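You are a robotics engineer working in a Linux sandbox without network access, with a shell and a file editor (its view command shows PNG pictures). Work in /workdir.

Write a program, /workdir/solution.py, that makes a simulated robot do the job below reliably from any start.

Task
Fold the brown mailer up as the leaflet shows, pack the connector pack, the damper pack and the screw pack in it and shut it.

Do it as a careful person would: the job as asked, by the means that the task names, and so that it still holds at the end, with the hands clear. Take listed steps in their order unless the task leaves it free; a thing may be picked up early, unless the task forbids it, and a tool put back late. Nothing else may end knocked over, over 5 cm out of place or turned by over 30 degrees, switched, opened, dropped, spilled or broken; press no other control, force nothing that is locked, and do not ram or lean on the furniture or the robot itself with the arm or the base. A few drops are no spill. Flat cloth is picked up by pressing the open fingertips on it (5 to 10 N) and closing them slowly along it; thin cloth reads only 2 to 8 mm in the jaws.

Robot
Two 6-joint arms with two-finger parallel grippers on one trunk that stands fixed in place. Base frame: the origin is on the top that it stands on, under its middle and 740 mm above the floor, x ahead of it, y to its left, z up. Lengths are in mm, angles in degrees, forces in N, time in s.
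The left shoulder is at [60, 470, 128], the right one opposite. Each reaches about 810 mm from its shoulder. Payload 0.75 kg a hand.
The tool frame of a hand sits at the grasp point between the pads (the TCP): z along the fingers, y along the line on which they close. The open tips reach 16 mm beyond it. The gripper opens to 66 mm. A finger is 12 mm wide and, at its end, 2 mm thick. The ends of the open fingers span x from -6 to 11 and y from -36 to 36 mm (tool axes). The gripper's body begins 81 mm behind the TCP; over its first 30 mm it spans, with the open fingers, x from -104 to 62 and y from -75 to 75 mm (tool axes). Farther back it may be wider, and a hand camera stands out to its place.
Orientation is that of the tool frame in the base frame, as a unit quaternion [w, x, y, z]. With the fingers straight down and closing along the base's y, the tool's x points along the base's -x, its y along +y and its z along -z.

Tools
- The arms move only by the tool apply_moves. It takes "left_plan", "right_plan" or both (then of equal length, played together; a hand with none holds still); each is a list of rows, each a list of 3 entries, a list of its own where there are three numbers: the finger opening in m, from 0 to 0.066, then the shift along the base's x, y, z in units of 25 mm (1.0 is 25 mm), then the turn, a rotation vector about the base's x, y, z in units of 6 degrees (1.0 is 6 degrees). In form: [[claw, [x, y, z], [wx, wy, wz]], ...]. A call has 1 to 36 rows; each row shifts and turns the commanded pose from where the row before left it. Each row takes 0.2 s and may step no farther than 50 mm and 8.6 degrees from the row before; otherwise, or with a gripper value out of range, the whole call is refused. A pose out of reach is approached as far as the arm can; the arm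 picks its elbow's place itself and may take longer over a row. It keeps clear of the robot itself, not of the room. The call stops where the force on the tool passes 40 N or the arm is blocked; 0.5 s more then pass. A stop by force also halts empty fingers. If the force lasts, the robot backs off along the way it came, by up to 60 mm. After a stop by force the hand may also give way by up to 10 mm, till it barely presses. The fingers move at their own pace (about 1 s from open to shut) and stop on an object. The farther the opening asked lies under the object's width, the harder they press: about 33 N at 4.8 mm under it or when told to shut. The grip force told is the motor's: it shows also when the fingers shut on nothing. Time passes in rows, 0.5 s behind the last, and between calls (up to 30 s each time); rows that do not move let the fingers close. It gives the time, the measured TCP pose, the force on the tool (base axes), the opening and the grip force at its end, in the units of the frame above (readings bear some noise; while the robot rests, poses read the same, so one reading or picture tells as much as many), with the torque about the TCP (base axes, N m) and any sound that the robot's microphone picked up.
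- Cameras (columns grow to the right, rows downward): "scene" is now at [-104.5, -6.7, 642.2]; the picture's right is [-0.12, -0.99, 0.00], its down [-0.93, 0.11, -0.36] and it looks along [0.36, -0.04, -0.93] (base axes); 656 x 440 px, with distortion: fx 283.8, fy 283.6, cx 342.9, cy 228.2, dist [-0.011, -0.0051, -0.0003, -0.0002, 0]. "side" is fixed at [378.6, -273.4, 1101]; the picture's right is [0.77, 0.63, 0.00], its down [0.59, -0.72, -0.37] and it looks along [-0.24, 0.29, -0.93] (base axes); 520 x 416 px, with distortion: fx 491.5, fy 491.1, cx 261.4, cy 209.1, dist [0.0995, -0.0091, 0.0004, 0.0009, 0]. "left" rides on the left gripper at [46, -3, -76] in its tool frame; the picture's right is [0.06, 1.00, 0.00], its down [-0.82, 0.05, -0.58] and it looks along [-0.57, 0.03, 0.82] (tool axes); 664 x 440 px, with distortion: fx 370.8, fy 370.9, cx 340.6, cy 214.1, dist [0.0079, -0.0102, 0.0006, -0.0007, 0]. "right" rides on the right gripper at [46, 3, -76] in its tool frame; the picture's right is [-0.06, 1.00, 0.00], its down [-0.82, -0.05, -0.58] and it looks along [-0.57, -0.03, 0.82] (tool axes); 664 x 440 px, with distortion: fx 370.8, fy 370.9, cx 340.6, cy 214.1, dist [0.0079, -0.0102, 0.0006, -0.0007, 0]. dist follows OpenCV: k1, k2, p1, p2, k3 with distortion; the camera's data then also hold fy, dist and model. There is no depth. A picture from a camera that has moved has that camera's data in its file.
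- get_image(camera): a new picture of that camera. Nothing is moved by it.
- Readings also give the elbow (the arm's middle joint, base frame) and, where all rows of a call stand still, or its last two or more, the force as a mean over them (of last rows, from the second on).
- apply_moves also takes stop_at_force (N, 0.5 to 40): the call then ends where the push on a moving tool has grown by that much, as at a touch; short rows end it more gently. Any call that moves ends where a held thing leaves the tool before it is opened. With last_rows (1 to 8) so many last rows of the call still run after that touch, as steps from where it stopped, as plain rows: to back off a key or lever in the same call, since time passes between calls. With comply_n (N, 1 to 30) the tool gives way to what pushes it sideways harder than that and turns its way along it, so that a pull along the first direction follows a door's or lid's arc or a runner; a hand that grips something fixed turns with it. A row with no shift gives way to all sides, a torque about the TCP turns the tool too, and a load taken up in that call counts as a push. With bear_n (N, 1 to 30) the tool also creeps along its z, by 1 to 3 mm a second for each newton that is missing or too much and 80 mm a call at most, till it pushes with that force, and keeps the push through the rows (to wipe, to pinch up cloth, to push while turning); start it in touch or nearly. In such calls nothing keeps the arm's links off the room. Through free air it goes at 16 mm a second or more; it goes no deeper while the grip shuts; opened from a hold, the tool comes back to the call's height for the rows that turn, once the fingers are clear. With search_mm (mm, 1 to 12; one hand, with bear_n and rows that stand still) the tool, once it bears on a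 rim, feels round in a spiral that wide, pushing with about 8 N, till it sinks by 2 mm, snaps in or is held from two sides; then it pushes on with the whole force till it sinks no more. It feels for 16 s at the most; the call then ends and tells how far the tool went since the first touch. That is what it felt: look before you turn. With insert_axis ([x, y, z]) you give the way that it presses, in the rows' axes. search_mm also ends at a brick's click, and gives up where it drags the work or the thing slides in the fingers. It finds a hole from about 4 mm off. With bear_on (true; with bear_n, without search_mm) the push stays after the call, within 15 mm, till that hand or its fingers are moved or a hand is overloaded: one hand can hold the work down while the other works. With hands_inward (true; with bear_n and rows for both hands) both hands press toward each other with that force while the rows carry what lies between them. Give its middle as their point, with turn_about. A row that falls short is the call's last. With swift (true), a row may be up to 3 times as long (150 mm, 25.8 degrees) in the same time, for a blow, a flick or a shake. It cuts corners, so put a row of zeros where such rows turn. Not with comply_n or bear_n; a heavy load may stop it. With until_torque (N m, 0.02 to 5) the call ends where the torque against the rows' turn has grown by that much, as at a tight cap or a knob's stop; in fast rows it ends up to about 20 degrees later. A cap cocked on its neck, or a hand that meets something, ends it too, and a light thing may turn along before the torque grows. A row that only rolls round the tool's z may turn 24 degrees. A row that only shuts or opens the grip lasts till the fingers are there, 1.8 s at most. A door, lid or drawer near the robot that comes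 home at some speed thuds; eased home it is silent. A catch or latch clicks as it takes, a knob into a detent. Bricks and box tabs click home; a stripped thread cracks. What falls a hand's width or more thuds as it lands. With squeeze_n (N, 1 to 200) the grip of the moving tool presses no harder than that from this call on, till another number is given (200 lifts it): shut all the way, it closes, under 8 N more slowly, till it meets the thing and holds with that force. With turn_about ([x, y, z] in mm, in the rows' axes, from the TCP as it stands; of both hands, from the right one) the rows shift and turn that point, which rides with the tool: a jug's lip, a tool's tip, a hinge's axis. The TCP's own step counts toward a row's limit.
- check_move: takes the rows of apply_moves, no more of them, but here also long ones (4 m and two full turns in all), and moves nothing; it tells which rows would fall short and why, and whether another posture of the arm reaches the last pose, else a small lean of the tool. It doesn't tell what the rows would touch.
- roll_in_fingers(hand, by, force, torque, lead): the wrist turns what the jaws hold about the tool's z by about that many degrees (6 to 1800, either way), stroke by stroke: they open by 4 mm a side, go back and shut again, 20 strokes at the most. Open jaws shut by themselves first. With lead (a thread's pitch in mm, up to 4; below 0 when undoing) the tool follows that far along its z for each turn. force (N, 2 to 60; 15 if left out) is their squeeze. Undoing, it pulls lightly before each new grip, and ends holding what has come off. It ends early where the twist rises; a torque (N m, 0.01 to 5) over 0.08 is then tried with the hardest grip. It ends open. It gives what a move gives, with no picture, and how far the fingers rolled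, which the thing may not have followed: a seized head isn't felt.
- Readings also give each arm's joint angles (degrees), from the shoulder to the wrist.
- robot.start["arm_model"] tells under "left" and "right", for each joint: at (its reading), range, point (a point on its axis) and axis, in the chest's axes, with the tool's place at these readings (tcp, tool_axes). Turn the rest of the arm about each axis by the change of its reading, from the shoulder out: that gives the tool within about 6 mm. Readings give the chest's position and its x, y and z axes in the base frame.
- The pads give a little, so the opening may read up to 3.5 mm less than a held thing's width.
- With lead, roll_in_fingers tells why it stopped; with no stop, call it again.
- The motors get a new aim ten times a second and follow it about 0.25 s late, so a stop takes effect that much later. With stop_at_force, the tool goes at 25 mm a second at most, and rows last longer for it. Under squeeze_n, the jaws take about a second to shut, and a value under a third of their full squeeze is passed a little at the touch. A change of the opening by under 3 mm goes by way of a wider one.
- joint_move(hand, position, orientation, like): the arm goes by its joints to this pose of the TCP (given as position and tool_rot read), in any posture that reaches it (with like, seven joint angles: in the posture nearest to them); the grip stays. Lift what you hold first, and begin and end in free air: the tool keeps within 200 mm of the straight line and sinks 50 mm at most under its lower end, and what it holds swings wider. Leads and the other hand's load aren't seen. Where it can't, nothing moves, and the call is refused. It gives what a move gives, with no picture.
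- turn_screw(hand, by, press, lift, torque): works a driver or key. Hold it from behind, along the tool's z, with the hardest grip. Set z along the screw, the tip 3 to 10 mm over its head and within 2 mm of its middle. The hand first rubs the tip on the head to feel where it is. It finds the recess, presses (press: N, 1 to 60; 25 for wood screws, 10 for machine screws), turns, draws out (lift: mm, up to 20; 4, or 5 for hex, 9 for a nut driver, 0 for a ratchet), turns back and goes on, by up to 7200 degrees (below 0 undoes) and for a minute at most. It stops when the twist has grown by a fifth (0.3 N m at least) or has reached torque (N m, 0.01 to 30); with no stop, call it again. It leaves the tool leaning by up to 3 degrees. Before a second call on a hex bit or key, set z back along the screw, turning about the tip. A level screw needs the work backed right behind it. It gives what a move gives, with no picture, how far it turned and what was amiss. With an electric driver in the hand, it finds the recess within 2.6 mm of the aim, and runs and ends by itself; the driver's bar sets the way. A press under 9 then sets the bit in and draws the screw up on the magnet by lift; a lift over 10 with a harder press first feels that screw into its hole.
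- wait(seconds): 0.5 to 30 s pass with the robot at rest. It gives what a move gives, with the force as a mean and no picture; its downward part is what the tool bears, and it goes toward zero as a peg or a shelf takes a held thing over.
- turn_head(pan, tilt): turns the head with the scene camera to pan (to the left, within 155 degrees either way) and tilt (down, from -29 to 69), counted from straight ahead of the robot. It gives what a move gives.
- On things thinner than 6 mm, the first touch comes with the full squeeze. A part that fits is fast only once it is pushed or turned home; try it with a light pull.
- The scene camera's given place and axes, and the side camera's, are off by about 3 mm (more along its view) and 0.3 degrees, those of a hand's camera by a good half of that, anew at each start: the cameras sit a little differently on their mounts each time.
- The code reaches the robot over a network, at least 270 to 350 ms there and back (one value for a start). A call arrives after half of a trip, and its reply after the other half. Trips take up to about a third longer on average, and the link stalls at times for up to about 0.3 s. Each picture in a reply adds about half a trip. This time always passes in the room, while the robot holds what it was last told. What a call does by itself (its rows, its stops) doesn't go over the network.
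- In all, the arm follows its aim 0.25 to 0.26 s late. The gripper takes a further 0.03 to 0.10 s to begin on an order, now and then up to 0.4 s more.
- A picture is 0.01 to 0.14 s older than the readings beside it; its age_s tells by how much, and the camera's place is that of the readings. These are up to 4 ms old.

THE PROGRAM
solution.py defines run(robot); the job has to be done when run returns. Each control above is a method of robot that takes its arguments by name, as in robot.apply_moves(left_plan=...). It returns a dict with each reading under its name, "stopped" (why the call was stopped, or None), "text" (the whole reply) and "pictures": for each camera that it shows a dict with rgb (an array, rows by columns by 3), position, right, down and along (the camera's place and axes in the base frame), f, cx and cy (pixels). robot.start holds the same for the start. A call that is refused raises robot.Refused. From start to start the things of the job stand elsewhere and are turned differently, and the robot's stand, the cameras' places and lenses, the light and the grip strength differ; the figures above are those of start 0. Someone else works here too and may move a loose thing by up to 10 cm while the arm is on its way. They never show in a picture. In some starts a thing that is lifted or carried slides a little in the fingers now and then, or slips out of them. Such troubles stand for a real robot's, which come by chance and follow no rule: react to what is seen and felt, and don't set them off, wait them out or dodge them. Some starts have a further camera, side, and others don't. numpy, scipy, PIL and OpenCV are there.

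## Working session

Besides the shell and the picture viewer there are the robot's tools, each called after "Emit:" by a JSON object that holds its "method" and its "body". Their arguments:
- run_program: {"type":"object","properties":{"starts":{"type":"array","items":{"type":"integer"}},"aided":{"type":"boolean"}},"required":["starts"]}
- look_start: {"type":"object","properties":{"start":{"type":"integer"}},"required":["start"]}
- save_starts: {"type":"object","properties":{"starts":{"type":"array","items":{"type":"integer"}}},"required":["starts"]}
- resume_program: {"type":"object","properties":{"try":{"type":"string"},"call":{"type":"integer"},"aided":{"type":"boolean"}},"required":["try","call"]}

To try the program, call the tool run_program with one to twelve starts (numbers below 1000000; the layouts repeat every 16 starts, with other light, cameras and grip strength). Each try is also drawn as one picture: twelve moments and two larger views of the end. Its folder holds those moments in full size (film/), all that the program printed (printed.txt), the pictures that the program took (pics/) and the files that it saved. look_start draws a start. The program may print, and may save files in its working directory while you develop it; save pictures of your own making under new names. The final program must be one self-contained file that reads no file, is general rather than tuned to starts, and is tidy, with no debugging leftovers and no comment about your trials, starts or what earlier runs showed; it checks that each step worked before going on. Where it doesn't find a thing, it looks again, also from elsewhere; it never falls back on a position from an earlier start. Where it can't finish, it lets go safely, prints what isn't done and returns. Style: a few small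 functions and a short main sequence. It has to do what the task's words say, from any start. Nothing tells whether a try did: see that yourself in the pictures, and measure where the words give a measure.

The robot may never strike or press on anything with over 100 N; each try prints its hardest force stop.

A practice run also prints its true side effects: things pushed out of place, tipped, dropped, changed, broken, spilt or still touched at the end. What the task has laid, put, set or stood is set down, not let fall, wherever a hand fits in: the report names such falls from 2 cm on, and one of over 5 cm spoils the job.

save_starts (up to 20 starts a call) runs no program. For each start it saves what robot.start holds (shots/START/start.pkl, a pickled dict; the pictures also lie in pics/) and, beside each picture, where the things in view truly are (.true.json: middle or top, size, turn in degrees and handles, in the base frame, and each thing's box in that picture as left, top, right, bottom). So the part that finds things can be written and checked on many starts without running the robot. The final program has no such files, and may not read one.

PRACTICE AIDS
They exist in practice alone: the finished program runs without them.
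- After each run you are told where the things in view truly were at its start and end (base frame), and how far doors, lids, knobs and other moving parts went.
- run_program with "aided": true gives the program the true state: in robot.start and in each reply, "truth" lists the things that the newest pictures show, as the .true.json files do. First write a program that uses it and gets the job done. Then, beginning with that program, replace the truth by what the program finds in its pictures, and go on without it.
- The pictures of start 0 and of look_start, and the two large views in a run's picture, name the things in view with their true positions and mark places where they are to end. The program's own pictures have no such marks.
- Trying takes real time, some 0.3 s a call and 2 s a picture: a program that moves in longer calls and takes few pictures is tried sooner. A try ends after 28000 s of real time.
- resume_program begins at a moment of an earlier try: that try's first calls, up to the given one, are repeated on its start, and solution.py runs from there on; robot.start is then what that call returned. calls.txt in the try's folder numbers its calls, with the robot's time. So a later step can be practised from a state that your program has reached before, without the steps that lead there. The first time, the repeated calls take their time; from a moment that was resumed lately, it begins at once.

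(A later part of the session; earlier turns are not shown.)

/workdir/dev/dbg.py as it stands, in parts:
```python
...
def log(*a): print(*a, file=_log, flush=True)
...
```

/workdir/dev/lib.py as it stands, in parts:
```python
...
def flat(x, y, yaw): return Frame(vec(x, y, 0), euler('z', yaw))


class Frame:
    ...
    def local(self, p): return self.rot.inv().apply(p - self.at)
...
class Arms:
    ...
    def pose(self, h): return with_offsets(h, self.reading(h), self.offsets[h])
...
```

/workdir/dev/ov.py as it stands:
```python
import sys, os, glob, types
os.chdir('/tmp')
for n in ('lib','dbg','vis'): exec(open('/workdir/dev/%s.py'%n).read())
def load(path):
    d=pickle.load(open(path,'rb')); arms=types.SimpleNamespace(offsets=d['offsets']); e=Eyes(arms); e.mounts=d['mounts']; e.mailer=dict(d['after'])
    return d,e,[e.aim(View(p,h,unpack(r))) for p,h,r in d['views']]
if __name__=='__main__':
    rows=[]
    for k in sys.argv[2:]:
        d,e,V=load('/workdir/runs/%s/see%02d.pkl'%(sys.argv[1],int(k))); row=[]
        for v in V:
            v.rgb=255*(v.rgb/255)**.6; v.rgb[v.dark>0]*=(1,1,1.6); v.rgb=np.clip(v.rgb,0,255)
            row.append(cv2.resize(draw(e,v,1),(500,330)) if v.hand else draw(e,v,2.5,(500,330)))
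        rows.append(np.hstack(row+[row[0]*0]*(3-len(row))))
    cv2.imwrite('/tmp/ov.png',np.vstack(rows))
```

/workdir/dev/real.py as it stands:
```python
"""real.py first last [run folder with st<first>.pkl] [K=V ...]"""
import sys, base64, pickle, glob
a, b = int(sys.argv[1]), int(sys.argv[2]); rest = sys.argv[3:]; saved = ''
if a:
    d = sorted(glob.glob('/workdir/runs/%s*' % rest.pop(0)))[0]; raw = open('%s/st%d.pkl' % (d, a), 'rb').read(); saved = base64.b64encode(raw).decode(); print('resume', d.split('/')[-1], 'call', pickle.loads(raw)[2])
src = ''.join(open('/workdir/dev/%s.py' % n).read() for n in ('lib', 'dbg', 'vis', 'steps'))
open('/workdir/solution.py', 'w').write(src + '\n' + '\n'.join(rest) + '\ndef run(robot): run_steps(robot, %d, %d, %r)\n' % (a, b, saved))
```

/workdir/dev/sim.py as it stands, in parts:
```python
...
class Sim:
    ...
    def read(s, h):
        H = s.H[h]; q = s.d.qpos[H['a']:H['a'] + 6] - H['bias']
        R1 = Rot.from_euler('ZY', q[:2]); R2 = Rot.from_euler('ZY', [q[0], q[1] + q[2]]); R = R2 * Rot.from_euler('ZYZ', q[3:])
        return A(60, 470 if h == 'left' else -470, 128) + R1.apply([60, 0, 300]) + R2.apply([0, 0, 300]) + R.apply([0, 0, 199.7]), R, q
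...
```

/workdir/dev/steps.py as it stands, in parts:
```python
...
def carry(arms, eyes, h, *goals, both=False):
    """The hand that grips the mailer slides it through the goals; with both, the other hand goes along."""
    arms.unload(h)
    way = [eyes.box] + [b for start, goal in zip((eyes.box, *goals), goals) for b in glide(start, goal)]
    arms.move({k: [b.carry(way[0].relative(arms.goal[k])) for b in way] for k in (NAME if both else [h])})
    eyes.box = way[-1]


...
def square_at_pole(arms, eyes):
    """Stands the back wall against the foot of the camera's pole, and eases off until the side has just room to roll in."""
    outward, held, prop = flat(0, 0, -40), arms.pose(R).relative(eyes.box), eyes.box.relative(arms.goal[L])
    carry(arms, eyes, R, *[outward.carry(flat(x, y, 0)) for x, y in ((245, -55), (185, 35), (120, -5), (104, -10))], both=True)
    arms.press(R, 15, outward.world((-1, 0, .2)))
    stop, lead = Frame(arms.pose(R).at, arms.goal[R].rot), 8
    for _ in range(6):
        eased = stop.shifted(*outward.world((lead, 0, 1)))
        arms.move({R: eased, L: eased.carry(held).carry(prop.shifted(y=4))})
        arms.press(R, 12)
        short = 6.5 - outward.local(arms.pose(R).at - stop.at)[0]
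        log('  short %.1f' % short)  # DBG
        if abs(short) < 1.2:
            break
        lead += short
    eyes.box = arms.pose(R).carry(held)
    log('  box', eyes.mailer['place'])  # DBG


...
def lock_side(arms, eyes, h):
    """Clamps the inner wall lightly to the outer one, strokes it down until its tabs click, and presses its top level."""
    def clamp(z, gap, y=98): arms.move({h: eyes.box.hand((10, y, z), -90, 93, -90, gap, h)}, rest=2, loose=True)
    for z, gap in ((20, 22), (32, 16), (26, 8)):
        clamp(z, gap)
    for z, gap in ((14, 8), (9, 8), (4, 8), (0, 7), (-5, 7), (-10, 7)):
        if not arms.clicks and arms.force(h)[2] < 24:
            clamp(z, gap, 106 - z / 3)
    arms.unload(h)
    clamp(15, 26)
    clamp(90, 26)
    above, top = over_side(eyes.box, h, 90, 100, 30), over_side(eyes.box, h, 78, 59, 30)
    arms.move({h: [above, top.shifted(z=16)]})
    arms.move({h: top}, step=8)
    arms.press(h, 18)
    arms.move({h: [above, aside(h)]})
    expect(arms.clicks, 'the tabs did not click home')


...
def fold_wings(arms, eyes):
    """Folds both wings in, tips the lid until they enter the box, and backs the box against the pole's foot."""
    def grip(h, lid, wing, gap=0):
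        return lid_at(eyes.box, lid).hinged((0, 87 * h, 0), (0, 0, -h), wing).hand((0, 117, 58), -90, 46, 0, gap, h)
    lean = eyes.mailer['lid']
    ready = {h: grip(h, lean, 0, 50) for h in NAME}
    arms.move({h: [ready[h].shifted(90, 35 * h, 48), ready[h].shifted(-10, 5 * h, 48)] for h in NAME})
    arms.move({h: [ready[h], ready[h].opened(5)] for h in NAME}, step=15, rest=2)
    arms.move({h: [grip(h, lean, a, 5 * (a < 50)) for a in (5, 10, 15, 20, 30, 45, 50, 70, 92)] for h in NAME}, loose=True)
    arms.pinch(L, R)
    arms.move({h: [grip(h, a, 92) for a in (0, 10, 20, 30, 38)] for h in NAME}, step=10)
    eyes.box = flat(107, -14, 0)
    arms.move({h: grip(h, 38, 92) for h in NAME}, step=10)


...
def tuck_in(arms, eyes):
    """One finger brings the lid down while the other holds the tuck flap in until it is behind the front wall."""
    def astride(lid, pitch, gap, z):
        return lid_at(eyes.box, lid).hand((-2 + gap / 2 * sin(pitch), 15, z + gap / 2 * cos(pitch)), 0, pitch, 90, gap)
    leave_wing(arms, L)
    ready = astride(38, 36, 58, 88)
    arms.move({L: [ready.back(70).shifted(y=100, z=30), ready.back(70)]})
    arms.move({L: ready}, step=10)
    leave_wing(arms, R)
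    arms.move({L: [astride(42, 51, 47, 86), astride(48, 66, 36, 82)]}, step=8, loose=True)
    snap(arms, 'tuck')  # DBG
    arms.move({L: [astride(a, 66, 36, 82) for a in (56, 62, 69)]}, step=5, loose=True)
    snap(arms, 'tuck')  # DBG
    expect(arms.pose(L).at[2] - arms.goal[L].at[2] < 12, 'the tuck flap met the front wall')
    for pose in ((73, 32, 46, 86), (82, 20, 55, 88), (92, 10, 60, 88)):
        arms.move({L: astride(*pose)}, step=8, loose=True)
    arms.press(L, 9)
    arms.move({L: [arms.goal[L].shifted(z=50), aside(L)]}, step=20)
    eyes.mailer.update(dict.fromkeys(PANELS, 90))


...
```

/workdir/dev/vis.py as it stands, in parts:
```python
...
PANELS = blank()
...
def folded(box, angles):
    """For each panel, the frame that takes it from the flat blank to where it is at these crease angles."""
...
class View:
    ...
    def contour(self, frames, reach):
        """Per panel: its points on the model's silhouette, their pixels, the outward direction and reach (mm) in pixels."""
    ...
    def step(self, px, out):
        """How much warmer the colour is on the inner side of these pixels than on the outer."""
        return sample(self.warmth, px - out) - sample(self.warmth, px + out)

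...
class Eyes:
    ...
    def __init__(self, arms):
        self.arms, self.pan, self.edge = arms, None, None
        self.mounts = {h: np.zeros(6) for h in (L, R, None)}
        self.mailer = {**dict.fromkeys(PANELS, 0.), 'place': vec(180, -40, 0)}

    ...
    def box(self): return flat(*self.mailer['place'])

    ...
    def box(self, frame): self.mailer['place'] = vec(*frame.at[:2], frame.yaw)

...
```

Emit:
{"method": "resume_program", "body": {"try": "070_start64", "call": 133, "aided": true}}

```text
start 64: the program ran to its end; ended at 275 s after 17 calls; force stops 0; side effects: spares box front is still touched; spares box back is still touched; picture: runs/071_start64/film.png
truly, at the start (base frame, mm): brown mailer middle [172.0, -87.0, 2.0], turned 66.0 degrees; connector pack middle [107.0, 291.0, 28.0], turned 103.0 degrees; brown mailer inside top [169.0, -85.0, 3.0], turned 66.0 degrees; damper pack middle [183.0, 309.0, 23.0], turned 108.0 degrees; screw pack middle [30.0, 272.0, 22.0], turned 98.0 degrees; parts board middle [104.0, 290.0, 6.0], turned 104.0 degrees; brown mailer left front ear middle [204.0, -234.0, 2.0], turned to -0.0 degrees (shut 90.0, open 0.0); brown mailer right inner wall middle [254.0, 95.0, 2.0], turned to 0.0 degrees (shut 90.0, open 0.0); brown mailer right wall top middle [240.0, 64.0, 2.0], turned to 0.0 degrees (shut 90.0, open 0.0); brown mailer left inner wall middle [91.0, -268.0, 2.0], turned to 0.0 degrees (shut 90.0, open 0.0); brown mailer right outer wall middle [226.0, 32.0, 2.0], turned to -0.0 degrees (shut 90.0, open 0.0); brown mailer left wall top middle [105.0, -237.0, 2.0], turned to 0.0 degrees (shut 90.0, open 0.0); brown mailer right back ear middle [141.0, 60.0, 2.0],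 turned to 0.0 degrees (shut 90.0, open 0.0); brown mailer front wall middle [255.0, -124.0, 2.0], turned to 0.0 degrees (shut 90.0, open 0.0); brown mailer left outer wall middle [119.0, -205.0, 2.0], turned to -0.0 degrees (shut 90.0, open 0.0); brown mailer right front ear middle [303.0, -13.0, 2.0], turned to -0.0 degrees (shut 90.0, open 0.0)
truly, at the end (base frame, mm): brown mailer middle [79.0, -76.0, 2.0], turned 49.0 degrees; connector pack middle [107.0, 291.0, 28.0], turned 103.0 degrees; brown mailer inside top [75.0, -74.0, 3.0], turned 49.0 degrees; damper pack middle [183.0, 309.0, 23.0], turned 108.0 degrees; screw pack middle [30.0, 272.0, 22.0], turned 98.0 degrees; brown mailer front wall middle [124.0, -116.0, 33.0], turned to 88.5 degrees (shut 90.0, open 0.0); brown mailer left front ear middle [45.0, -207.0, 32.0], turned to -0.6 degrees (shut 90.0, open 0.0); brown mailer left outer wall middle [-6.0, -175.0, 2.0], turned to 0.7 degrees (shut 90.0, open 0.0); brown mailer left wall top middle [-29.0, -201.0, 2.0], turned to -0.0 degrees (shut 90.0, open 0.0); brown mailer back wall middle [34.0, -38.0, 34.0], turned to 91.2 degrees (shut 90.0, open 0.0); brown mailer left back ear middle [-45.0, -130.0, 32.0], turned to -0.9 degrees (shut 90.0, open 0.0); brown mailer right front ear middle [166.0, -26.0, 32.0], turned to 89.5 degrees (shut 90.0, open 0.0); brown mailer left lid wing middle [-46.0, -115.0, 122.0], turned to 0.7 degrees (shut 90.0, open 0.0); brown mailer lid middle [26.0, -31.0, 121.0], turned to -13.4 degrees (shut 90.0, open 0.0); brown mailer left inner wall middle [-52.0, -227.0, 3.0], turned to -0.0 degrees (shut 90.0, open 0.0); brown mailer right inner wall middle [138.0, -7.0, 33.0], turned to 87.3 degrees (shut 90.0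, open 0.0)
truly, parts that move: brown mailer left front ear turns from 90 (shut) to 0 (open) degrees: -0 at the start, -0.6 to -0 on the way, -0.6 at the end; brown mailer right inner wall turns from 90 (shut) to 0 (open) degrees: 0 at the start, 0 to 110.2 on the way, 87.3 at the end; brown mailer right wall top turns from 90 (shut) to 0 (open) degrees: 0 at the start, 0 to 98.9 on the way, 92.9 at the end; brown mailer left inner wall turns from 90 (shut) to 0 (open) degrees: 0 at the start, 0 to 0 on the way, -0 at the end; brown mailer right outer wall turns from 90 (shut) to 0 (open) degrees: -0 at the start, -0.4 to 90.5 on the way, 90.5 at the end; brown mailer left wall top turns from 90 (shut) to 0 (open) degrees: 0 at the start, 0 to 0 on the way, -0 at the end; brown mailer right back ear turns from 90 (shut) to 0 (open) degrees: 0 at the start, -1 to 143.1 on the way, 90.1 at the end; brown mailer front wall turns from 90 (shut) to 0 (open) degrees: 0 at the start, 0 to 92.3 on the way, 88.5 at the end
```

```bash
cd /workdir/dev; head -24 ../runs/071_start64/log.txt | cut -c1-130; grep -iE 'slid|slip|moved' ../runs/067_start64/*.txt | head -5 | cut -c1-200; grep -B8 -A3 'RETRY the fingers' ../runs/067_start64/log.txt | cut -c1-130
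```

```text
== 4 partB call 133 Lbe=90 Lfe=90 Liw=4 Llw=-2 Low=90 Lwt=5 bw=90 fw=89 lid=-13 box=78,-79,2/-41/0
250 l(8 83 18) e(2 0 6) r1 F(2 -1 3) g32 | Liw=55 Lwt=99 box=78,-78,2/-41/0 tabL(63.9 6.9)
   !! stopped in row 3 (left hand): the held thing left the tool; the commanded pose is now the measured one
251 l(8 89 20) e(0 -5 0) r1 F(1 -2 1) g25 | Liw=79 Lwt=84 box=78,-77,2/-40/0 tabL(73.9 5.3)
   !! stopped in row 1 (left hand): the held thing left the tool; the commanded pose is now the measured one
252 l(6 89 20) e(0 -4 0) r1 F(2 -2 0) g22 | Liw=86 Lwt=80 box=78,-77,2/-41/0 tabL(75.8 5.4)
253 l(5 91 21) e(-2 -2 1) r0 F(-1 -1 0) g22 | Lwt=82 tabL(77.8 4.5)
   !! stopped in row 3 (left hand): the held thing left the tool; the commanded pose is now the measured one
255 l(6 94 25) e(-1 1 -7) r1 F(2 -2 0) g15 | Liw=109 Lwt=70 box=78,-76,2/-41/1 tabL(90.3 4.1)
256 l(6 93 29) e(-1 0 -3) r0 F(4 -2 -2) g15 | 
258 l(6 95 28) e(-1 2 2) r1 F(-1 2 11) g8 | box=78,-76,2/-41/0 tabL(91.9 4.0)
259 l(5 94 28) e(-1 -1 14) r1 F(-5 4 23) g8 | box=79,-76,2/-41/0
260 l(5 94 27) e(-1 -3 18) r1 F(-8 4 28) g8 | Liw=107 Lwt=74 tabL(91.9 3.6)
262 l(5 95 29) e(-2 -3 1) r1 F(2 -3 -9) g8 | box=78,-76,3/-41/1 tabL(92.0 3.5)
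263 l(5 93 13) e(-2 0 -2) r0 F(-3 2 0) g26 | Liw=104 box=78,-76,2/-41/1 tabL(90.7 3.5)
265 l(4 93 83) e(-3 1 -7) r1 F(0 -1 -2) g26 |  tabL(90.8 3.5)
268 l(4 74 73) e(-3 1 -2) r0 F(1 0 1) g0 | Lwt=76 tabL(90.7 3.4)
   !! heard: click, click
270 l(6 72 65) e(-1 -1 6) r1 F(-7 7 12) g0 | Liw=93 Lwt=87 tabL(91.8 2.0)
271 l(6 72 64) e(-1 -1 8) r1 F(-7 7 14) g0 | Liw=89 Lwt=92 box=78,-76,2/-41/0 tabL(91.8 1.5)
272 l(6 72 64) e(-1 -1 9) r1 F(-9 7 16) g0 | Liw=87 tabL(91.7 1.3)
275 l(-57 400 165) e(-3 2 -5) r1 F(0 0 -1) g66 | box=79,-76,2/-41/0 tabL(91.6 1.3)
== end call 150 Lbe=90 Lfe=90 Liw=87 Low=90 Lwt=93 bw=91 fw=88 lid=-13 box=79,-76,2/-41/0
514 l(159 290 103) e(-1 0 -1) r0 F(1 0 1) g66 | 
  pack 7 damper left true 183,309,23/108/0 fit 1.7 err 2 -1 -0
519 l(160 293 18) e(0 3 -1) r0 F(0 0 2) g40 | 
520 l(160 292 15) e(0 2 -1) r0 F(0 -1 1) g40 | 
521 l(160 292 15) e(0 2 2) r0 F(-3 2 18) g40 | 
  floor [184.7 308.1  12.8]
522 l(160 290 22) e(0 0 0) r0 F(1 0 -2) g40 | 
524 l(161 289 25) e(1 -1 2) r0 F(0 0 0) g0 | 
RETRY the fingers missed the pack
526 l(161 289 25) e(0 0 0) r0 F(1 0 -2) g18 | 
528 l(154 266 78) e(-1 -1 0) r0 F(-1 0 -2) g18 | 
529 l(153 268 150) e(-1 1 0) r0 F(0 -1 -2) g18 | 
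```

```bash
cd /workdir/dev; sed -i 's/((14, 8), (9, 8), (4, 8), (0, 7), (-5, 7), (-10, 7))/((14, 8), (9, 7), (4, 6), (0, 5), (-5, 4), (-10, 4))/' steps.py; grep -E 'pack|held|floor' ../runs/067_start64/log.txt | cut -c1-130; cat > sw5.py <<'E'
import sys; sys.argv=sys.argv[:1]
exec(open('/workdir/dev/ov.py').read().split("if __name")[0])
def counts(e,V,ch):
    fr=folded(e.box,{**e.mailer,**ch}); out=[]
    for v in V:
        s=np.concatenate([v.step(px,2*o) for n,_,px,o,_ in v.contour(fr,2)]+[np.zeros(0)]); out.append('%d/%d'%((s>.045).sum(),len(s)))
    return out
shut=dict.fromkeys(PANELS,90)
for k in (3,4):
    d,e,V=load('/workdir/runs/069_start60/see%02d.pkl'%k)
    print(k,'as fit',counts(e,V,{}),'shut',counts(e,V,shut))
    for a in (-14,-7,20,50,70,80): print('  lid',a,counts(e,V,dict(shut,lid=a)))
E
python sw5.py
```

```text
   !! stopped in row 3 (left hand): the held thing left the tool; the commanded pose is now the measured one
   !! stopped in row 3 (left hand): the held thing left the tool; the commanded pose is now the measured one
   !! stopped in row 3 (right hand): the held thing left the tool; the commanded pose is now the measured one
== 5 put the connector pack in call 263 Lbe=90 Lfe=90 Liw=88 Low=90 Lwt=91 Rbe=90 Rfe=90 Riw=86 Row=90 Rwt=93 bw=89 fw=87 lid=-14 
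  pack 1 connector scene true 107,291,28/103/0 fit 2.1 err 2 -3 -0
  pack 2 connector left true 107,291,28/103/0 fit 7.5 err -1 -3 -0
  pack 3 connector left true 107,291,28/103/0 fit 7.2 err -1 -3 -1
  floor [106.  288.2  12.7]
  held [ 0.7 -0.1  5.6] 7
  pack 4 connector left true 231,-64,19/-144/0 fit 5.7 err 0 3 -0
== 6 put the damper pack in call 286 Lbe=90 Lfe=90 Liw=88 Low=90 Lwt=91 Rbe=90 Rfe=90 Riw=86 Row=90 Rwt=93 bw=89 fw=87 lid=-14 box
  pack 5 damper scene true 183,309,23/108/0 fit 2.0 err 3 -2 -0
  pack 6 damper left true 183,309,23/108/0 fit 2.0 err 2 -1 -1
  pack 7 damper left true 183,309,23/108/0 fit 1.7 err 2 -1 -0
  floor [184.7 308.1  12.8]
RETRY the fingers missed the pack
  pack 8 damper scene true 130,293,23/107/0 fit 2.1 err 3 -2 0
  pack 9 damper left true 130,293,23/107/0 fit 7.8 err 1 -3 1
  pack 10 damper left true 130,293,23/107/0 fit 8.4 err 1 -3 -0
  floor [131.3 290.3  12.8]
  held [ 1.1 -0.9  0.3] 8
  pack 11 damper left true 206,-18,14/-145/0 fit 5.1 err 3 1 0
== 7 put the screw pack in call 330 Lbe=90 Lfe=90 Liw=88 Low=90 Lwt=91 Rbe=90 Rfe=90 Riw=86 Row=90 Rwt=93 bw=89 fw=87 lid=-14 box=
  pack 12 screw scene true 30,272,22/98/0 fit 3.0 err 3 -1 0
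  pack 13 screw left true 30,272,22/98/0 fit 2.4 err 1 -1 -0
  pack 14 screw left true 30,272,22/98/0 fit 2.1 err 1 -1 -0
  floor [ 30.9 271.2  12.6]
  held [ 0.3  0.1 -0.7] 8
  pack 15 screw left true 180,21,13/-146/0 fit 3.7 err 4 -2 -0
3 as fit ['199/214', '200/225', '149/203'] shut ['146/174', '156/227', '97/197']
  lid -14 ['163/176', '150/276', '91/213']
  lid -7 ['175/188', '148/274', '92/219']
  lid 20 ['129/205', '136/222', '91/201']
  lid 50 ['126/198', '119/220', '93/202']
  lid 70 ['169/201', '138/245', '75/192']
  lid 80 ['205/233', '180/272', '120/227']
4 as fit ['361/376', '212/230', '129/189'] shut ['312/332', '207/218', '129/178']
  lid -14 ['263/309', '159/239', '96/211']
  lid -7 ['283/319', '157/241', '96/210']
  lid 20 ['294/349', '143/188', '98/167']
  lid 50 ['296/352', '168/205', '122/178']
  lid 70 ['323/341', '190/233', '140/199']
  lid 80 ['361/376', '224/252', '152/203']
```

```bash
cd /workdir/dev; grep -A26 '== 9' ../runs/069_start60/log.txt | cut -c1-170; python - <<'E'
import re,glob
for d in sorted(glob.glob('/workdir/runs/067*')+glob.glob('/workdir/runs/059*')+glob.glob('/workdir/runs/051*')):
    T=open(d+'/log.txt').read()
    if '== 9' not in T: continue
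    S={};out=[]
    for l in T[T.index('== 9'):].split('\n'):
        S.update({k:int(v) for k,v in re.findall(r'(\w+)=(-?\d+)(?: |$)',l.rstrip())})
        m=re.match(r'\d+ l\((.*?)\) e\((.*?)\) r\d+ F\((.*?)\) g3[4-8] \|',l)
        if m: out.append('lid %d tf %d bw %d e %s'%(S['lid'],S['tf'],S['bw'],m[2]))
    print(d[-2:],' | '.join(out))
E
```

```text
== 9 shut the lid call 299 Lbe=90 Lfe=90 Liw=88 Low=90 Lwt=92 Rbe=90 Rfe=90 Riw=86 Row=90 Rwt=93 bw=88 fw=87 lid=-11 tf=59 box=122,-16,2/1/0
534 l(75 230 233) e(-2 0 3) r0 F(0 0 -2) g66 r(69 -200 232) e(-1 0 2) r0 F(1 1 0) g66 | 
  see 3 [123.8 -15.5   0.8] err [ 1.8  0.5 -0.2] lid -11(-11) q 0.89 0.85 0.70
   !! joints {1: array([-75.1, -28.5, 136.8,  -4.7,  27.2,  20.6])}
539 l(-79 123 169) e(-1 0 0) r0 F(1 3 -1) g50 r(-79 -122 166) e(0 -1 -3) r0 F(1 -2 0) g50 | 
543 l(-70 118 118) e(0 0 -3) r0 F(0 0 0) g6 r(-69 -116 119) e(1 0 -2) r0 F(-1 0 1) g6 | box=123,-16,2/1/0
547 l(-44 87 127) e(0 1 0) r1 F(-2 3 -2) g2 r(-44 -87 127) e(1 -1 0) r0 F(-1 -3 0) g2 | Llw=91 Rlw=91 box=127,-15,2/1/0
549 l(-44 86 127) e(0 1 0) r1 F(-2 3 -2) g2 r(-44 -87 127) e(1 0 0) r0 F(-1 -3 -2) g2 | 
552 l(-2 87 94) e(0 1 2) r0 F(-2 3 1) g2 r(-2 -85 95) e(0 1 3) r0 F(-2 -3 4) g2 | box=126,-16,2/1/0
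553 l(-2 87 93) e(3 0 1) r1 F(2 -1 -1) g2 r(-2 -85 94) e(3 -1 2) r1 F(5 1 4) g2 | box=112,-15,2/0/0 tabR(90.8 1.4)
555 l(-5 87 92) e(-1 0 0) r1 F(1 -3 -2) g18 | Llw=87
563 l(187 276 171) e(-1 1 1) r0 F(2 -1 1) g66 | lid=40
566 l(-3 17 213) e(0 1 3) r0 F(0 4 -2) g58 | 
568 l(15 16 143) e(-1 0 0) r0 F(-1 -2 2) g58 | tf=64
570 r(-5 -85 92) e(0 0 0) r1 F(1 2 0) g18 | Rlw=87
578 r(189 -246 170) e(1 -1 0) r0 F(2 1 0) g66 |  tabL(90.7 1.6)
580 l(17 18 118) e(5 1 5) r1 F(2 -1 4) g36 | lid=48 tf=119 box=112,-16,2/0/0
583 l(28 18 88) e(3 1 5) r0 F(0 4 2) g36 | lid=67 tf=124
585 l(36 16 89) e(-3 -1 3) r0 F(0 -4 4) g46 | lid=70 tf=98 tabR(90.6 1.4)
587 l(43 17 77) e(-4 -1 4) r0 F(-1 -2 5) g55 | Llw=89 Rlw=89 lid=79 tf=96 box=115,-17,2/0/0
588 l(46 17 62) e(-4 -1 5) r0 F(0 -1 4) g60 | lid=90 tf=89
589 l(46 17 60) e(-4 -1 5) r0 F(0 0 4) g60 | lid=92 tf=87
590 l(46 17 58) e(-4 -1 5) r0 F(-1 0 5) g60 | lid=94 tabL(90.6 1.6)
592 l(46 17 57) e(-4 -1 6) r1 F(-1 0 7) g60 | tf=85 tabL(90.7 1.6)
593 l(46 17 57) e(-4 -1 8) r1 F(0 2 11) g60 | 
597 l(184 277 171) e(-1 0 1) r0 F(2 -2 1) g64 |  tabR(90.7 1.4)
600 l(79 233 232) e(-1 1 2) r0 F(0 0 -2) g64 r(80 -198 230) e(0 0 0) r0 F(-1 0 -2) g66 | 
29 lid 68 tf 119 bw 89 e 3 0 4
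32 lid 48 tf 115 bw 89 e 4 1 3 | lid 68 tf 120 bw 89 e 2 1 3
35 lid 47 tf 114 bw 89 e 4 1 6 | lid 66 tf 116 bw 89 e 3 0 7
36 lid 48 tf 118 bw 88 e 6 0 5 | lid 67 tf 121 bw 88 e 5 0 5
38 lid 50 tf 115 bw 88 e 8 1 2 | lid 68 tf 121 bw 88 e 4 1 3
39 lid 65 tf 125 bw 90 e 5 -1 5
41 lid 68 tf 115 bw 88 e 6 -2 5
43 lid 51 tf 112 bw 86 e 8 2 4 | lid 70 tf 118 bw 86 e 5 2 4
44 lid 50 tf 118 bw 86 e 7 0 4 | lid 70 tf 118 bw 86 e 7 0 4
45 lid 52 tf 117 bw 86 e 4 0 4 | lid 71 tf 121 bw 86 e 2 0 5
46 lid 47 tf 116 bw 87 e 7 0 6 | lid 68 tf 118 bw 87 e 9 0 5
47 lid 53 tf 111 bw 86 e 10 1 4 | lid 71 tf 113 bw 86 e 9 1 4
48 lid 49 tf 118 bw 88 e 4 2 3 | lid 68 tf 120 bw 88 e 3 2 4
49 lid 48 tf 114 bw 87 e 6 0 7
50 lid 49 tf 115 bw 88 e 5 0 5 | lid 68 tf 115 bw 88 e 4 0 5
52 lid 50 tf 117 bw 87 e 7 1 3 | lid 68 tf 122 bw 87 e 5 -1 4
54 lid 48 tf 120 bw 89 e 6 -1 3 | lid 66 tf 122 bw 89 e 3 -1 4
55 lid 46 tf 117 bw 88 e 8 0 5
56 lid 48 tf 116 bw 87 e 8 1 5 | lid 68 tf 122 bw 87 e 5 -1 5
57 lid 45 tf 116 bw 89 e 5 1 7 | lid 65 tf 118 bw 89 e 6 0 7
58 lid 66 tf 120 bw 89 e 5 0 6
59 lid 48 tf 114 bw 88 e 7 -1 4 | lid 67 tf 120 bw 88 e 5 -1 5
47 lid 49 tf 112 bw 87 e 9 0 6 | lid 68 tf 115 bw 87 e 8 1 6
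51 lid 51 tf 111 bw 87 e 6 2 3 | lid 70 tf 113 bw 87 e 5 0 4
53 lid 49 tf 107 bw 88 e 5 1 4 | lid 68 tf 100 bw 88 e 4 1 6
60 lid 48 tf 114 bw 88 e 8 0 6 | lid 68 tf 118 bw 88 e 7 -1 6
62 lid 48 tf 118 bw 87 e 6 1 5
63 lid 49 tf 114 bw 89 e 8 0 5 | lid 67 tf 114 bw 89 e 7 -1 5
64 lid 48 tf 112 bw 89 e 7 1 4
66 lid 49 tf 109 bw 88 e 6 0 7 | lid 68 tf 109 bw 88 e 7 0 7
68 lid 48 tf 114 bw 89 e 7 1 5 | lid 69 tf 114 bw 89 e 9 0 3
70 lid 50 tf 113 bw 87 e 9 1 4 | lid 69 tf 117 bw 87 e 6 0 5
```

```bash
cd /workdir/dev; for s in 53 66; do grep -A22 '== 9' ../runs/067_start$s/log.txt | grep -v joints | cut -c1-150 | sed -n '2,18p'; done
```

```text
  see 27 [125.6 -16.5   1.1] err [-10.4  -0.5   0.1] lid -9(-11) tf 42(59) q 0.93 0.89 0.71
531 l(-91 122 170) e(-2 1 0) r0 F(1 2 0) g50 r(-88 -123 169) e(0 0 -1) r0 F(-1 1 2) g50 | 
535 l(-82 118 119) e(0 1 -2) r1 F(0 1 1) g4 r(-81 -118 119) e(1 -1 -2) r0 F(-1 1 0) g5 | Llw=1 box=139,-16,2/1/0
539 l(-50 86 128) e(0 0 1) r1 F(-2 2 -1) g2 r(-55 -86 126) e(1 0 -1) r1 F(-1 -2 -2) g2 | Llw=92 Rlw=88 box=139,-15,3/3/1
541 l(-51 85 128) e(0 0 1) r0 F(-1 1 0) g2 r(-55 -87 126) e(1 0 -1) r1 F(-2 -1 -1) g2 | box=140,-14,3/3/1
544 l(-12 85 93) e(2 1 1) r1 F(-1 2 0) g2 r(-18 -87 94) e(-1 1 2) r0 F(-3 -2 4) g2 | Rlw=90 box=141,-14,3/2/1
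545 l(-13 85 90) e(1 1 -2) r1 F(3 -4 -2) g2 r(-19 -86 92) e(1 1 1) r1 F(3 3 1) g2 | box=124,-12,2/2/0 tabL(90.6 1.5)
547 l(-15 85 91) e(-2 1 -1) r1 F(1 0 -2) g18 | Llw=87 box=123,-12,2/2/0
554 l(187 266 171) e(1 1 1) r0 F(1 -2 0) g66 | lid=38
558 l(-12 15 213) e(2 1 3) r0 F(0 4 -2) g58 |  tabR(90.7 1.5)
560 l(7 13 144) e(1 0 1) r0 F(0 -1 1) g58 | 
562 r(-20 -86 92) e(-1 1 1) r0 F(1 1 0) g18 | Rlw=86
568 r(167 -255 169) e(-1 -1 -1) r0 F(2 2 2) g66 | tf=62
571 l(12 14 117) e(5 1 4) r1 F(1 -1 6) g36 | Rlw=88 lid=49 tf=107 box=117,-12,2/1/0
574 l(29 14 89) e(4 1 6) r1 F(-1 4 3) g36 | lid=68 tf=100 box=111,-12,2/0/0
576 l(36 12 88) e(-5 -1 2) r1 F(1 -4 3) g46 | lid=72
577 l(43 12 78) e(-5 -1 6) r1 F(-1 0 5) g55 | Llw=89 lid=78 tf=97 box=114,-12,2/0/0
  see 27 [124.2 -17.3   1.2] err [-2.8  0.7  0.2] lid -11(-12) tf 46(60) q 0.94 0.88 0.64
529 l(-83 122 173) e(0 0 4) r0 F(1 -1 0) g50 r(-82 -122 169) e(1 -1 0) r0 F(0 -1 1) g50 | 
533 l(-75 118 121) e(0 1 0) r0 F(-1 0 1) g6 r(-75 -117 119) e(-1 0 -2) r1 F(0 0 0) g5 | Llw=1 box=129,-18,2/1/0
537 l(-50 87 128) e(-1 0 1) r0 F(-1 3 0) g2 r(-44 -85 127) e(1 0 0) r1 F(-1 -3 0) g2 | Llw=90 Rlw=91 lid=-10 box=131,-19,2/0/0
539 l(-50 86 128) e(-1 -1 1) r0 F(-1 3 -1) g2 r(-44 -85 127) e(2 0 0) r0 F(-1 -3 -2) g2 | 
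542 l(-7 87 96) e(-1 -2 5) r0 F(-2 3 3) g2 r(-6 -84 92) e(0 -1 1) r0 F(-2 -4 0) g2 | box=130,-20,2/1/0
543 l(-7 87 96) e(2 -1 4) r1 F(2 -3 3) g2 r(-6 -85 90) e(3 -1 -1) r0 F(3 0 0) g2 | box=116,-16,2/0/0
545 l(-10 86 93) e(-2 -1 2) r0 F(2 -2 -1) g18 | Llw=87 box=115,-15,2/0/0
551 l(179 280 173) e(-1 2 3) r0 F(1 0 0) g66 | lid=39 box=115,-15,2/-1/0
555 l(-8 17 214) e(-1 1 4) r0 F(0 4 -2) g58 | 
557 l(13 15 143) e(-1 -1 1) r0 F(0 -1 2) g58 | tf=64 box=114,-15,2/-1/0 tabL(90.6 1.4)
559 r(-6 -86 92) e(1 0 0) r0 F(1 2 0) g18 | Rlw=86 box=115,-14,2/-1/0
565 r(189 -244 171) e(0 -1 1) r0 F(3 2 1) g66 | 
568 l(18 15 120) e(6 0 7) r1 F(2 -1 5) g36 | Rlw=88 lid=49 tf=109 box=112,-14,2/0/0
570 l(31 15 90) e(7 0 7) r1 F(1 4 2) g36 | lid=68
572 l(35 15 89) e(-5 -1 3) r1 F(0 -2 3) g46 | lid=71 tf=99 box=112,-15,2/0/0
574 l(43 15 77) e(-4 -1 5) r1 F(0 -1 4) g55 | Llw=89 lid=79 tf=96 box=115,-15,2/0/0
```

```bash
cd /workdir/dev; python - <<'E'
import re,glob,numpy as np
for d in sorted(glob.glob('/workdir/runs/067*')+glob.glob('/workdir/runs/059*')+glob.glob('/workdir/runs/051*')):
    T=open(d+'/log.txt').read()
    if '== 9' not in T: continue
    b=re.findall(r'  box \[(.*)\]',T); 
    e=re.findall(r'err \[(.*?)\]',T[T.index('== 9'):])[0].split()
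    e0=re.findall(r'err \[(.*?)\]',T[T.index('== 1'):])[0].split()
    r=np.array(b[-1].split(),float)[:2]@[.766,-.643] if b else 0
    bx=re.findall(r'box=(\d+)',T[T.index('== 9'):])
    print(d[-11:-8],d[-2:],'radial %.1f'%r,'err',e[:2],'first',e0[:2],' '.join(bx))
E
```

```text
051 29 radial 103.0 err ['-3.4', '3.2'] first ['-2.7', '2.3'] 126 131 131 130 117 117 117 112 112 113 113
051 32 radial 112.0 err ['-0.3', '-1.4'] first ['-1.9', '-1.2'] 127 133 131 131 134 116 118 111 111 112 113 114 114 114 114 114
051 35 radial 109.8 err ['-1.6', '2.2'] first ['-2.1', '1.2'] 125 129 128 128 114 110 111 110 111 115 115
051 36 radial 114.1 err ['2.9', '-0.9'] first ['3.4', '-0.1'] 124 131 131 130 113 112 111 114 114
051 38 radial 111.2 err ['0.3', '0.7'] first ['0.1', '-0.'] 124 130 129 128 114 113 113 112 111 112 112
051 39 radial 111.7 err ['3.7', '2.3'] first ['4.', '1.9'] 122 126 125 124 110 110 110 110 111 112 112
051 41 radial 111.9 err ['0.3', '0.5'] first ['-1.4', '0.7'] 126 131 134 132 117 116 115 112 112 115 115
051 43 radial 112.7 err ['0.', '0.7'] first ['-0.', '1.1'] 123 130 128 129 129 115 113 113 112 114 112 113 114 114
051 44 radial 115.7 err ['3.5', '2.7'] first ['3.4', '1.7'] 123 129 130 130 129 113 114 114 114 113 114 114
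051 45 radial 105.8 err ['-2.6', '2.4'] first ['-2.2', '2.4'] 126 132 133 134 133 120 120 120 113 114 117 117
051 46 radial 118.6 err ['5.7', '-2.'] first ['5.', '-2.3'] 118 126 124 125 112 112 112 113 112 112 112
051 47 radial 113.7 err ['2.7', '-0.2'] first ['2.4', '-1.3'] 123 130 132 132 131 114 115 113 114 116 116
059 48 radial 110.2 err ['0.7', '0.2'] first ['0.8', '-0.7'] 125 134 129 131 114 117 117 112 112 115 115
059 49 radial 110.0 err ['-4.3', '-1.1'] first ['-4.1', '-2.2'] 127 133 131 132 133 120 118 117 112 114 115 116 116
059 50 radial 109.0 err ['-3.7', '-0.8'] first ['-3.7', '-0.8'] 129 135 132 132 116 115 116 112 112 113 114 114
059 52 radial 113.8 err ['3.', '-0.6'] first ['3.8', '-0.4'] 124 131 132 131 113 112 112 112 112 112
059 54 radial 110.6 err ['1.7', '-0.9'] first ['0.9', '-1.3'] 123 129 128 128 111 111 111 112 112
059 55 radial 112.5 err ['4.3', '1.9'] first ['3.5', '2.3'] 121 127 125 125 124 111 111 111 111 111 112 112
059 56 radial 111.9 err ['4.9', '1.5'] first ['5.1', '2.1'] 119 126 126 126 128 112 112 111 112 112 115 115
059 57 radial 107.5 err ['0.9', '1.5'] first ['-0.6', '0.'] 122 125 124 125 113 112 111 111 112 113 113
059 58 radial 109.9 err ['2.5', '1.8'] first ['2.1', '2.3'] 123 129 129 131 116 120 111 112 111 112 112
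059 59 radial 111.1 err ['1.', '-0.'] first ['-0.5', '-0.7'] 127 133 132 133 115 114 111 111 113 113
067 47 radial 111.4 err ['3.', '0.'] first ['2.1', '-1.1'] 124 128 131 131 113 112 112 112 116 117 118 118
067 51 radial 111.0 err ['-3.9', '-0.4'] first ['-3.4', '-1.1'] 127 128 131 131 117 116 112 113 114 114 114 114
067 53 radial 101.8 err ['-10.4', '-0.5'] first ['-10.4', '-0.6'] 136 139 139 140 141 124 123 117 111 114 114
067 60 radial 113.0 err ['1.9', '0.8'] first ['1.9', '-0.1'] 123 124 128 127 112 112 112 114 116 116 116
067 62 radial 116.8 err ['5.1', '-0.9'] first ['5.1', '-1.2'] 119 121 126 124 112 112 112 112 113 112 112 113 113
067 63 radial 112.1 err ['2.6', '0.6'] first ['3.1', '-0.2'] 124 128 129 129 113 112 111 111 113 115 115
067 64 radial 106.5 err ['1.4', '0.8'] first ['1.1', '0.2'] 125 130 130 130 131 113 113 114 114 114 114 111 112 112
067 66 radial 107.6 err ['-2.8', '0.7'] first ['-3.2', '0.2'] 127 129 131 130 116 115 115 114 115 112 112 115 116 116
067 68 radial 111.9 err ['1.9', '-1.'] first ['1.3', '-0.5'] 125 129 132 132 131 113 113 111 111 112 112
067 70 radial 110.0 err ['0.6', '-1.3'] first ['0.8', '-1.3'] 126 129 131 130 112 113 113
```

```bash
cd /workdir/dev; python - <<'E'
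s=open('steps.py').read()
s=s.replace("""    eyes.box = arms.pose(R).carry(held)
""","""    eyes.box = arms.pose(R).carry(held)
    eyes.pole_stop = outward.local(eyes.box.at)[0]
""")
s=s.replace("flat(107, -14, 0)","flat(eyes.pole_stop - 5, -14, 0)").replace("astride(48, 66, 36, 82)","astride(48, 66, 36, 79)").replace("astride(a, 66, 36, 82)","astride(a, 66, 36, 79)")
open('steps.py','w').write(s)
v=open('vis.py').read()
v=v.replace("self.arms, self.pan, self.edge = arms, None, None","self.arms, self.pan, self.edge, self.pole_stop = arms, None, None, None")
open('vis.py','w').write(v)
import re,glob,numpy as np
n=0
for d in sorted(glob.glob('/workdir/runs/0[3-9]*')):
    try: T=open(d+'/log.txt').read()
    except: continue
    H=re.findall(r'held \[(.*?)\] (\d+)',T); n+=len(H)
    for p,t in H:
        p=np.array(p.split(),float)
        if abs(p[0])>3.5 or abs(int(t)-8)>3 or p[2]>7.5: print(d[-11:],p,t)
    for part in re.split(r'\n(?===)',T):
        if re.match(r'== \d+ put',part):
            r=[l[:110] for l in part.split('\n') if 'RETRY' in l or '!! st' in l or 'heard' in l]
            if r: print(d[-11:],part[:20],r)
print(n)
E
```

```text
/038_start2 [-3.8 -1.9  2.6] 8
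046_start21 [-10.1  -6.3   1.1] 7
046_start21 [-8.1 -6.  -3.3] 8
046_start21 [-9.  -6.4 -6.5] 9
046_start21 == 6 put the damper  ['RETRY the pack is not found from near']
048_start17 == 7 put the screw p ['RETRY a pose is out of reach', 'RETRY a pose is out of reach', 'RETRY a pose is out of reach']
048_start26 [ 4.1 -0.3  1.3] 8
050_start17 [-5.3  1.5  1.3] 37
051_start29 [-5.9  0.2  5. ] 8
051_start32 [-6.7 -0.8  3.9] 8
051_start32 [-4.3  0.1 -1.8] 8
051_start32 [-3.6  0.2 -2.8] 8
051_start35 [-4.8 -2.7 -1.5] 8
051_start39 [4.5 1.9 2.9] 8
051_start39 [4.7 1.3 2.2] 9
051_start39 == 5 put the connect ['   !! stops so far: 1, the hardest at 40 N', '   !! stops so far: 1, the hardest at 40 N', '   !! stops so far: 1, the hardest at 40 N', '   !! stops so far: 1, the hardest at 40 N', '   !! stops so far: 1, the hardest at 40 N', '   !! stops so far: 1, the hardest at 40 N', '   !! stops so far: 1, the hardest at 40 N', '   !! stops so far: 1, the hardest at 40 N', '   !! stops so far: 1, the hardest at 40 N', '   !! stops so far: 1, the hardest at 40 N', '   !! stops so far: 1, the hardest at 40 N', '   !! stops so far: 1, the hardest at 40 N', '   !! stops so far: 1, the hardest at 40 N', '   !! stops so far: 1, the hardest at 40 N', '   !! stops so far: 1, the hardest at 40 N', '   !! stops so far: 1, the hardest at 40 N']
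051_start39 == 6 put the damper  ['   !! stops so far: 1, the hardest at 40 N', '   !! stops so far: 1, the hardest at 40 N', '   !! stops so far: 1, the hardest at 40 N', '   !! stops so far: 1, the hardest at 40 N', '   !! stops so far: 1, the hardest at 40 N', '   !! stops so far: 1, the hardest at 40 N', '   !! stops so far: 1, the hardest at 40 N', '   !! stops so far: 1, the hardest at 40 N', '   !! stops so far: 1, the hardest at 40 N', '   !! stops so far: 1, the hardest at 40 N', '   !! stops so far: 1, the hardest at 40 N', '   !! stops so far: 1, the hardest at 40 N', '   !! stops so far: 1, the hardest at 40 N', '   !! stops so far: 1, the hardest at 40 N', '   !! stops so far: 1, the hardest at 40 N', '   !! stops so far: 1, the hardest at 40 N']
051_start39 == 7 put the screw p ['   !! stops so far: 1, the hardest at 40 N', '   !! stops so far: 1, the hardest at 40 N', '   !! stops so far: 1, the hardest at 40 N', '   !! stops so far: 1, the hardest at 40 N', '   !! stops so far: 1, the hardest at 40 N', '   !! stops so far: 1, the hardest at 40 N', '   !! stops so far: 1, the hardest at 40 N', '   !! stops so far: 1, the hardest at 40 N', '   !! stops so far: 1, the hardest at 40 N', '   !! stops so far: 1, the hardest at 40 N', '   !! stops so far: 1, the hardest at 40 N', '   !! stops so far: 1, the hardest at 40 N', '   !! stops so far: 1, the hardest at 40 N', '   !! stops so far: 1, the hardest at 40 N', '   !! stops so far: 1, the hardest at 40 N', '   !! stops so far: 1, the hardest at 40 N']
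051_start43 [-4.5 -0.9  4.1] 8
051_start44 [-0.4  1.4  8.8] 8
051_start44 == 6 put the damper  ['   !! stopped in row 17 (left hand): the held thing left the tool; the commanded pose is now the measured one', 'RETRY stopped in row 17 (left hand): the held thing left the tool; the commanded pose is now the measured one']
051_start45 [-7.9 -0.9  6.8] 9
051_start45 [-5.5 -0.9  1.5] 8
051_start45 [-4.4 -2.2  0.9] 8
051_start45 == 6 put the damper  ['   !! stopped in row 8 (left hand): the held thing left the tool; the commanded pose is now the measured one', 'RETRY stopped in row 8 (left hand): the held thing left the tool; the commanded pose is now the measured one']
051_start46 [3.6 3.  2.9] 8
051_start46 [3.9 2.8 0.9] 8
059_start49 [-6.9  0.6  4.9] 8
059_start49 [-4.8  0.7 -0. ] 8
059_start49 [-8.1  0.5 -2.4] 35
059_start55 [-0.5  2.7  7.7] 7
059_start56 [3.8 0.2 5.2] 7
059_start56 [5.1 0.3 3.9] 8
059_start56 [ 4.2 -0.3  1.1] 8
067_start53 [-8.9 -6.1  1.8] 7
067_start53 [-5.1 -6.7 -3. ] 8
067_start53 [-7.9 -6.1 -5.4] 8
067_start64 == 6 put the damper  ['RETRY the fingers missed the pack']
067_start66 [-3.8 -1.7  4.1] 8
067_start66 [-4.2 -1.1 -0.4] 8
126
```

```bash
cd /workdir/dev; for s in 44 45; do grep -B4 -A18 'RETRY stopped in row' ../runs/051_start$s/log.txt | grep -E 'pack|left the|floor| l\(' | cut -c1-120 | head -12; done; grep -E 'pack|held' ../runs/059_start49/log.txt | tail -3
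```

```text
429 l(184 297 22) e(0 0 0) r0 F(1 1 1) g27 | 
   !! stopped in row 17 (left hand): the held thing left the tool; the commanded pose is now the measured one
435 l(73 124 111) e(74 117 26) r11 F(0 -4 1) g0 | 
RETRY stopped in row 17 (left hand): the held thing left the tool; the commanded pose is now the measured one
436 l(75 126 111) e(1 2 0) r0 F(1 0 0) g18 | 
438 l(97 132 165) e(2 4 0) r0 F(0 0 -2) g18 | 
440 l(97 131 165) e(2 4 0) r0 F(0 0 -2) g18 | 
443 l(238 182 173) e(2 3 3) r0 F(1 -2 1) g66 | 
452 l(238 181 172) e(1 2 2) r1 F(0 1 1) g66 | 
  pack 8 damper scene true 194,191,11/-177/0 fit 2.7 err -0 -2 0
457 l(108 180 124) e(0 -1 0) r0 F(-1 0 2) g66 | 
  pack 9 damper left true 194,191,11/-177/0 fit 4.9 err 3 1 0
421 l(202 262 23) e(0 -1 0) r0 F(-1 -1 -1) g26 | 
   !! stopped in row 8 (left hand): the held thing left the tool; the commanded pose is now the measured one
425 l(174 230 105) e(177 219 20) r83 F(0 -1 0) g0 | 
RETRY stopped in row 8 (left hand): the held thing left the tool; the commanded pose is now the measured one
426 l(175 231 104) e(1 1 0) r0 F(0 -2 0) g18 | 
428 l(177 215 161) e(2 3 0) r0 F(0 2 -1) g18 | 
429 l(177 215 161) e(2 3 1) r0 F(0 1 -1) g18 | 
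432 l(237 180 170) e(1 3 0) r0 F(2 -2 2) g66 | 
441 l(237 180 170) e(0 3 0) r0 F(0 1 0) g66 | 
  pack 8 damper scene true 224,308,23/113/0 fit 2.7 err 3 0 0
444 l(207 260 125) e(1 1 1) r0 F(0 0 2) g66 | 
  pack 9 damper left true 224,308,23/113/0 fit 1.3 err -0 1 -1
  pack 11 screw left true 62,338,22/81/0 fit 2.3 err -1 -2 -0
  held [-8.1  0.5 -2.4] 35
  pack 12 screw left true 190,31,13/-148/0 fit 3.5 err -1 -5 -0
```

```bash
cd /workdir/dev; cp steps.py steps11.py; python real.py 0 9 "SNAP=None"
```

```text
(no output)
```

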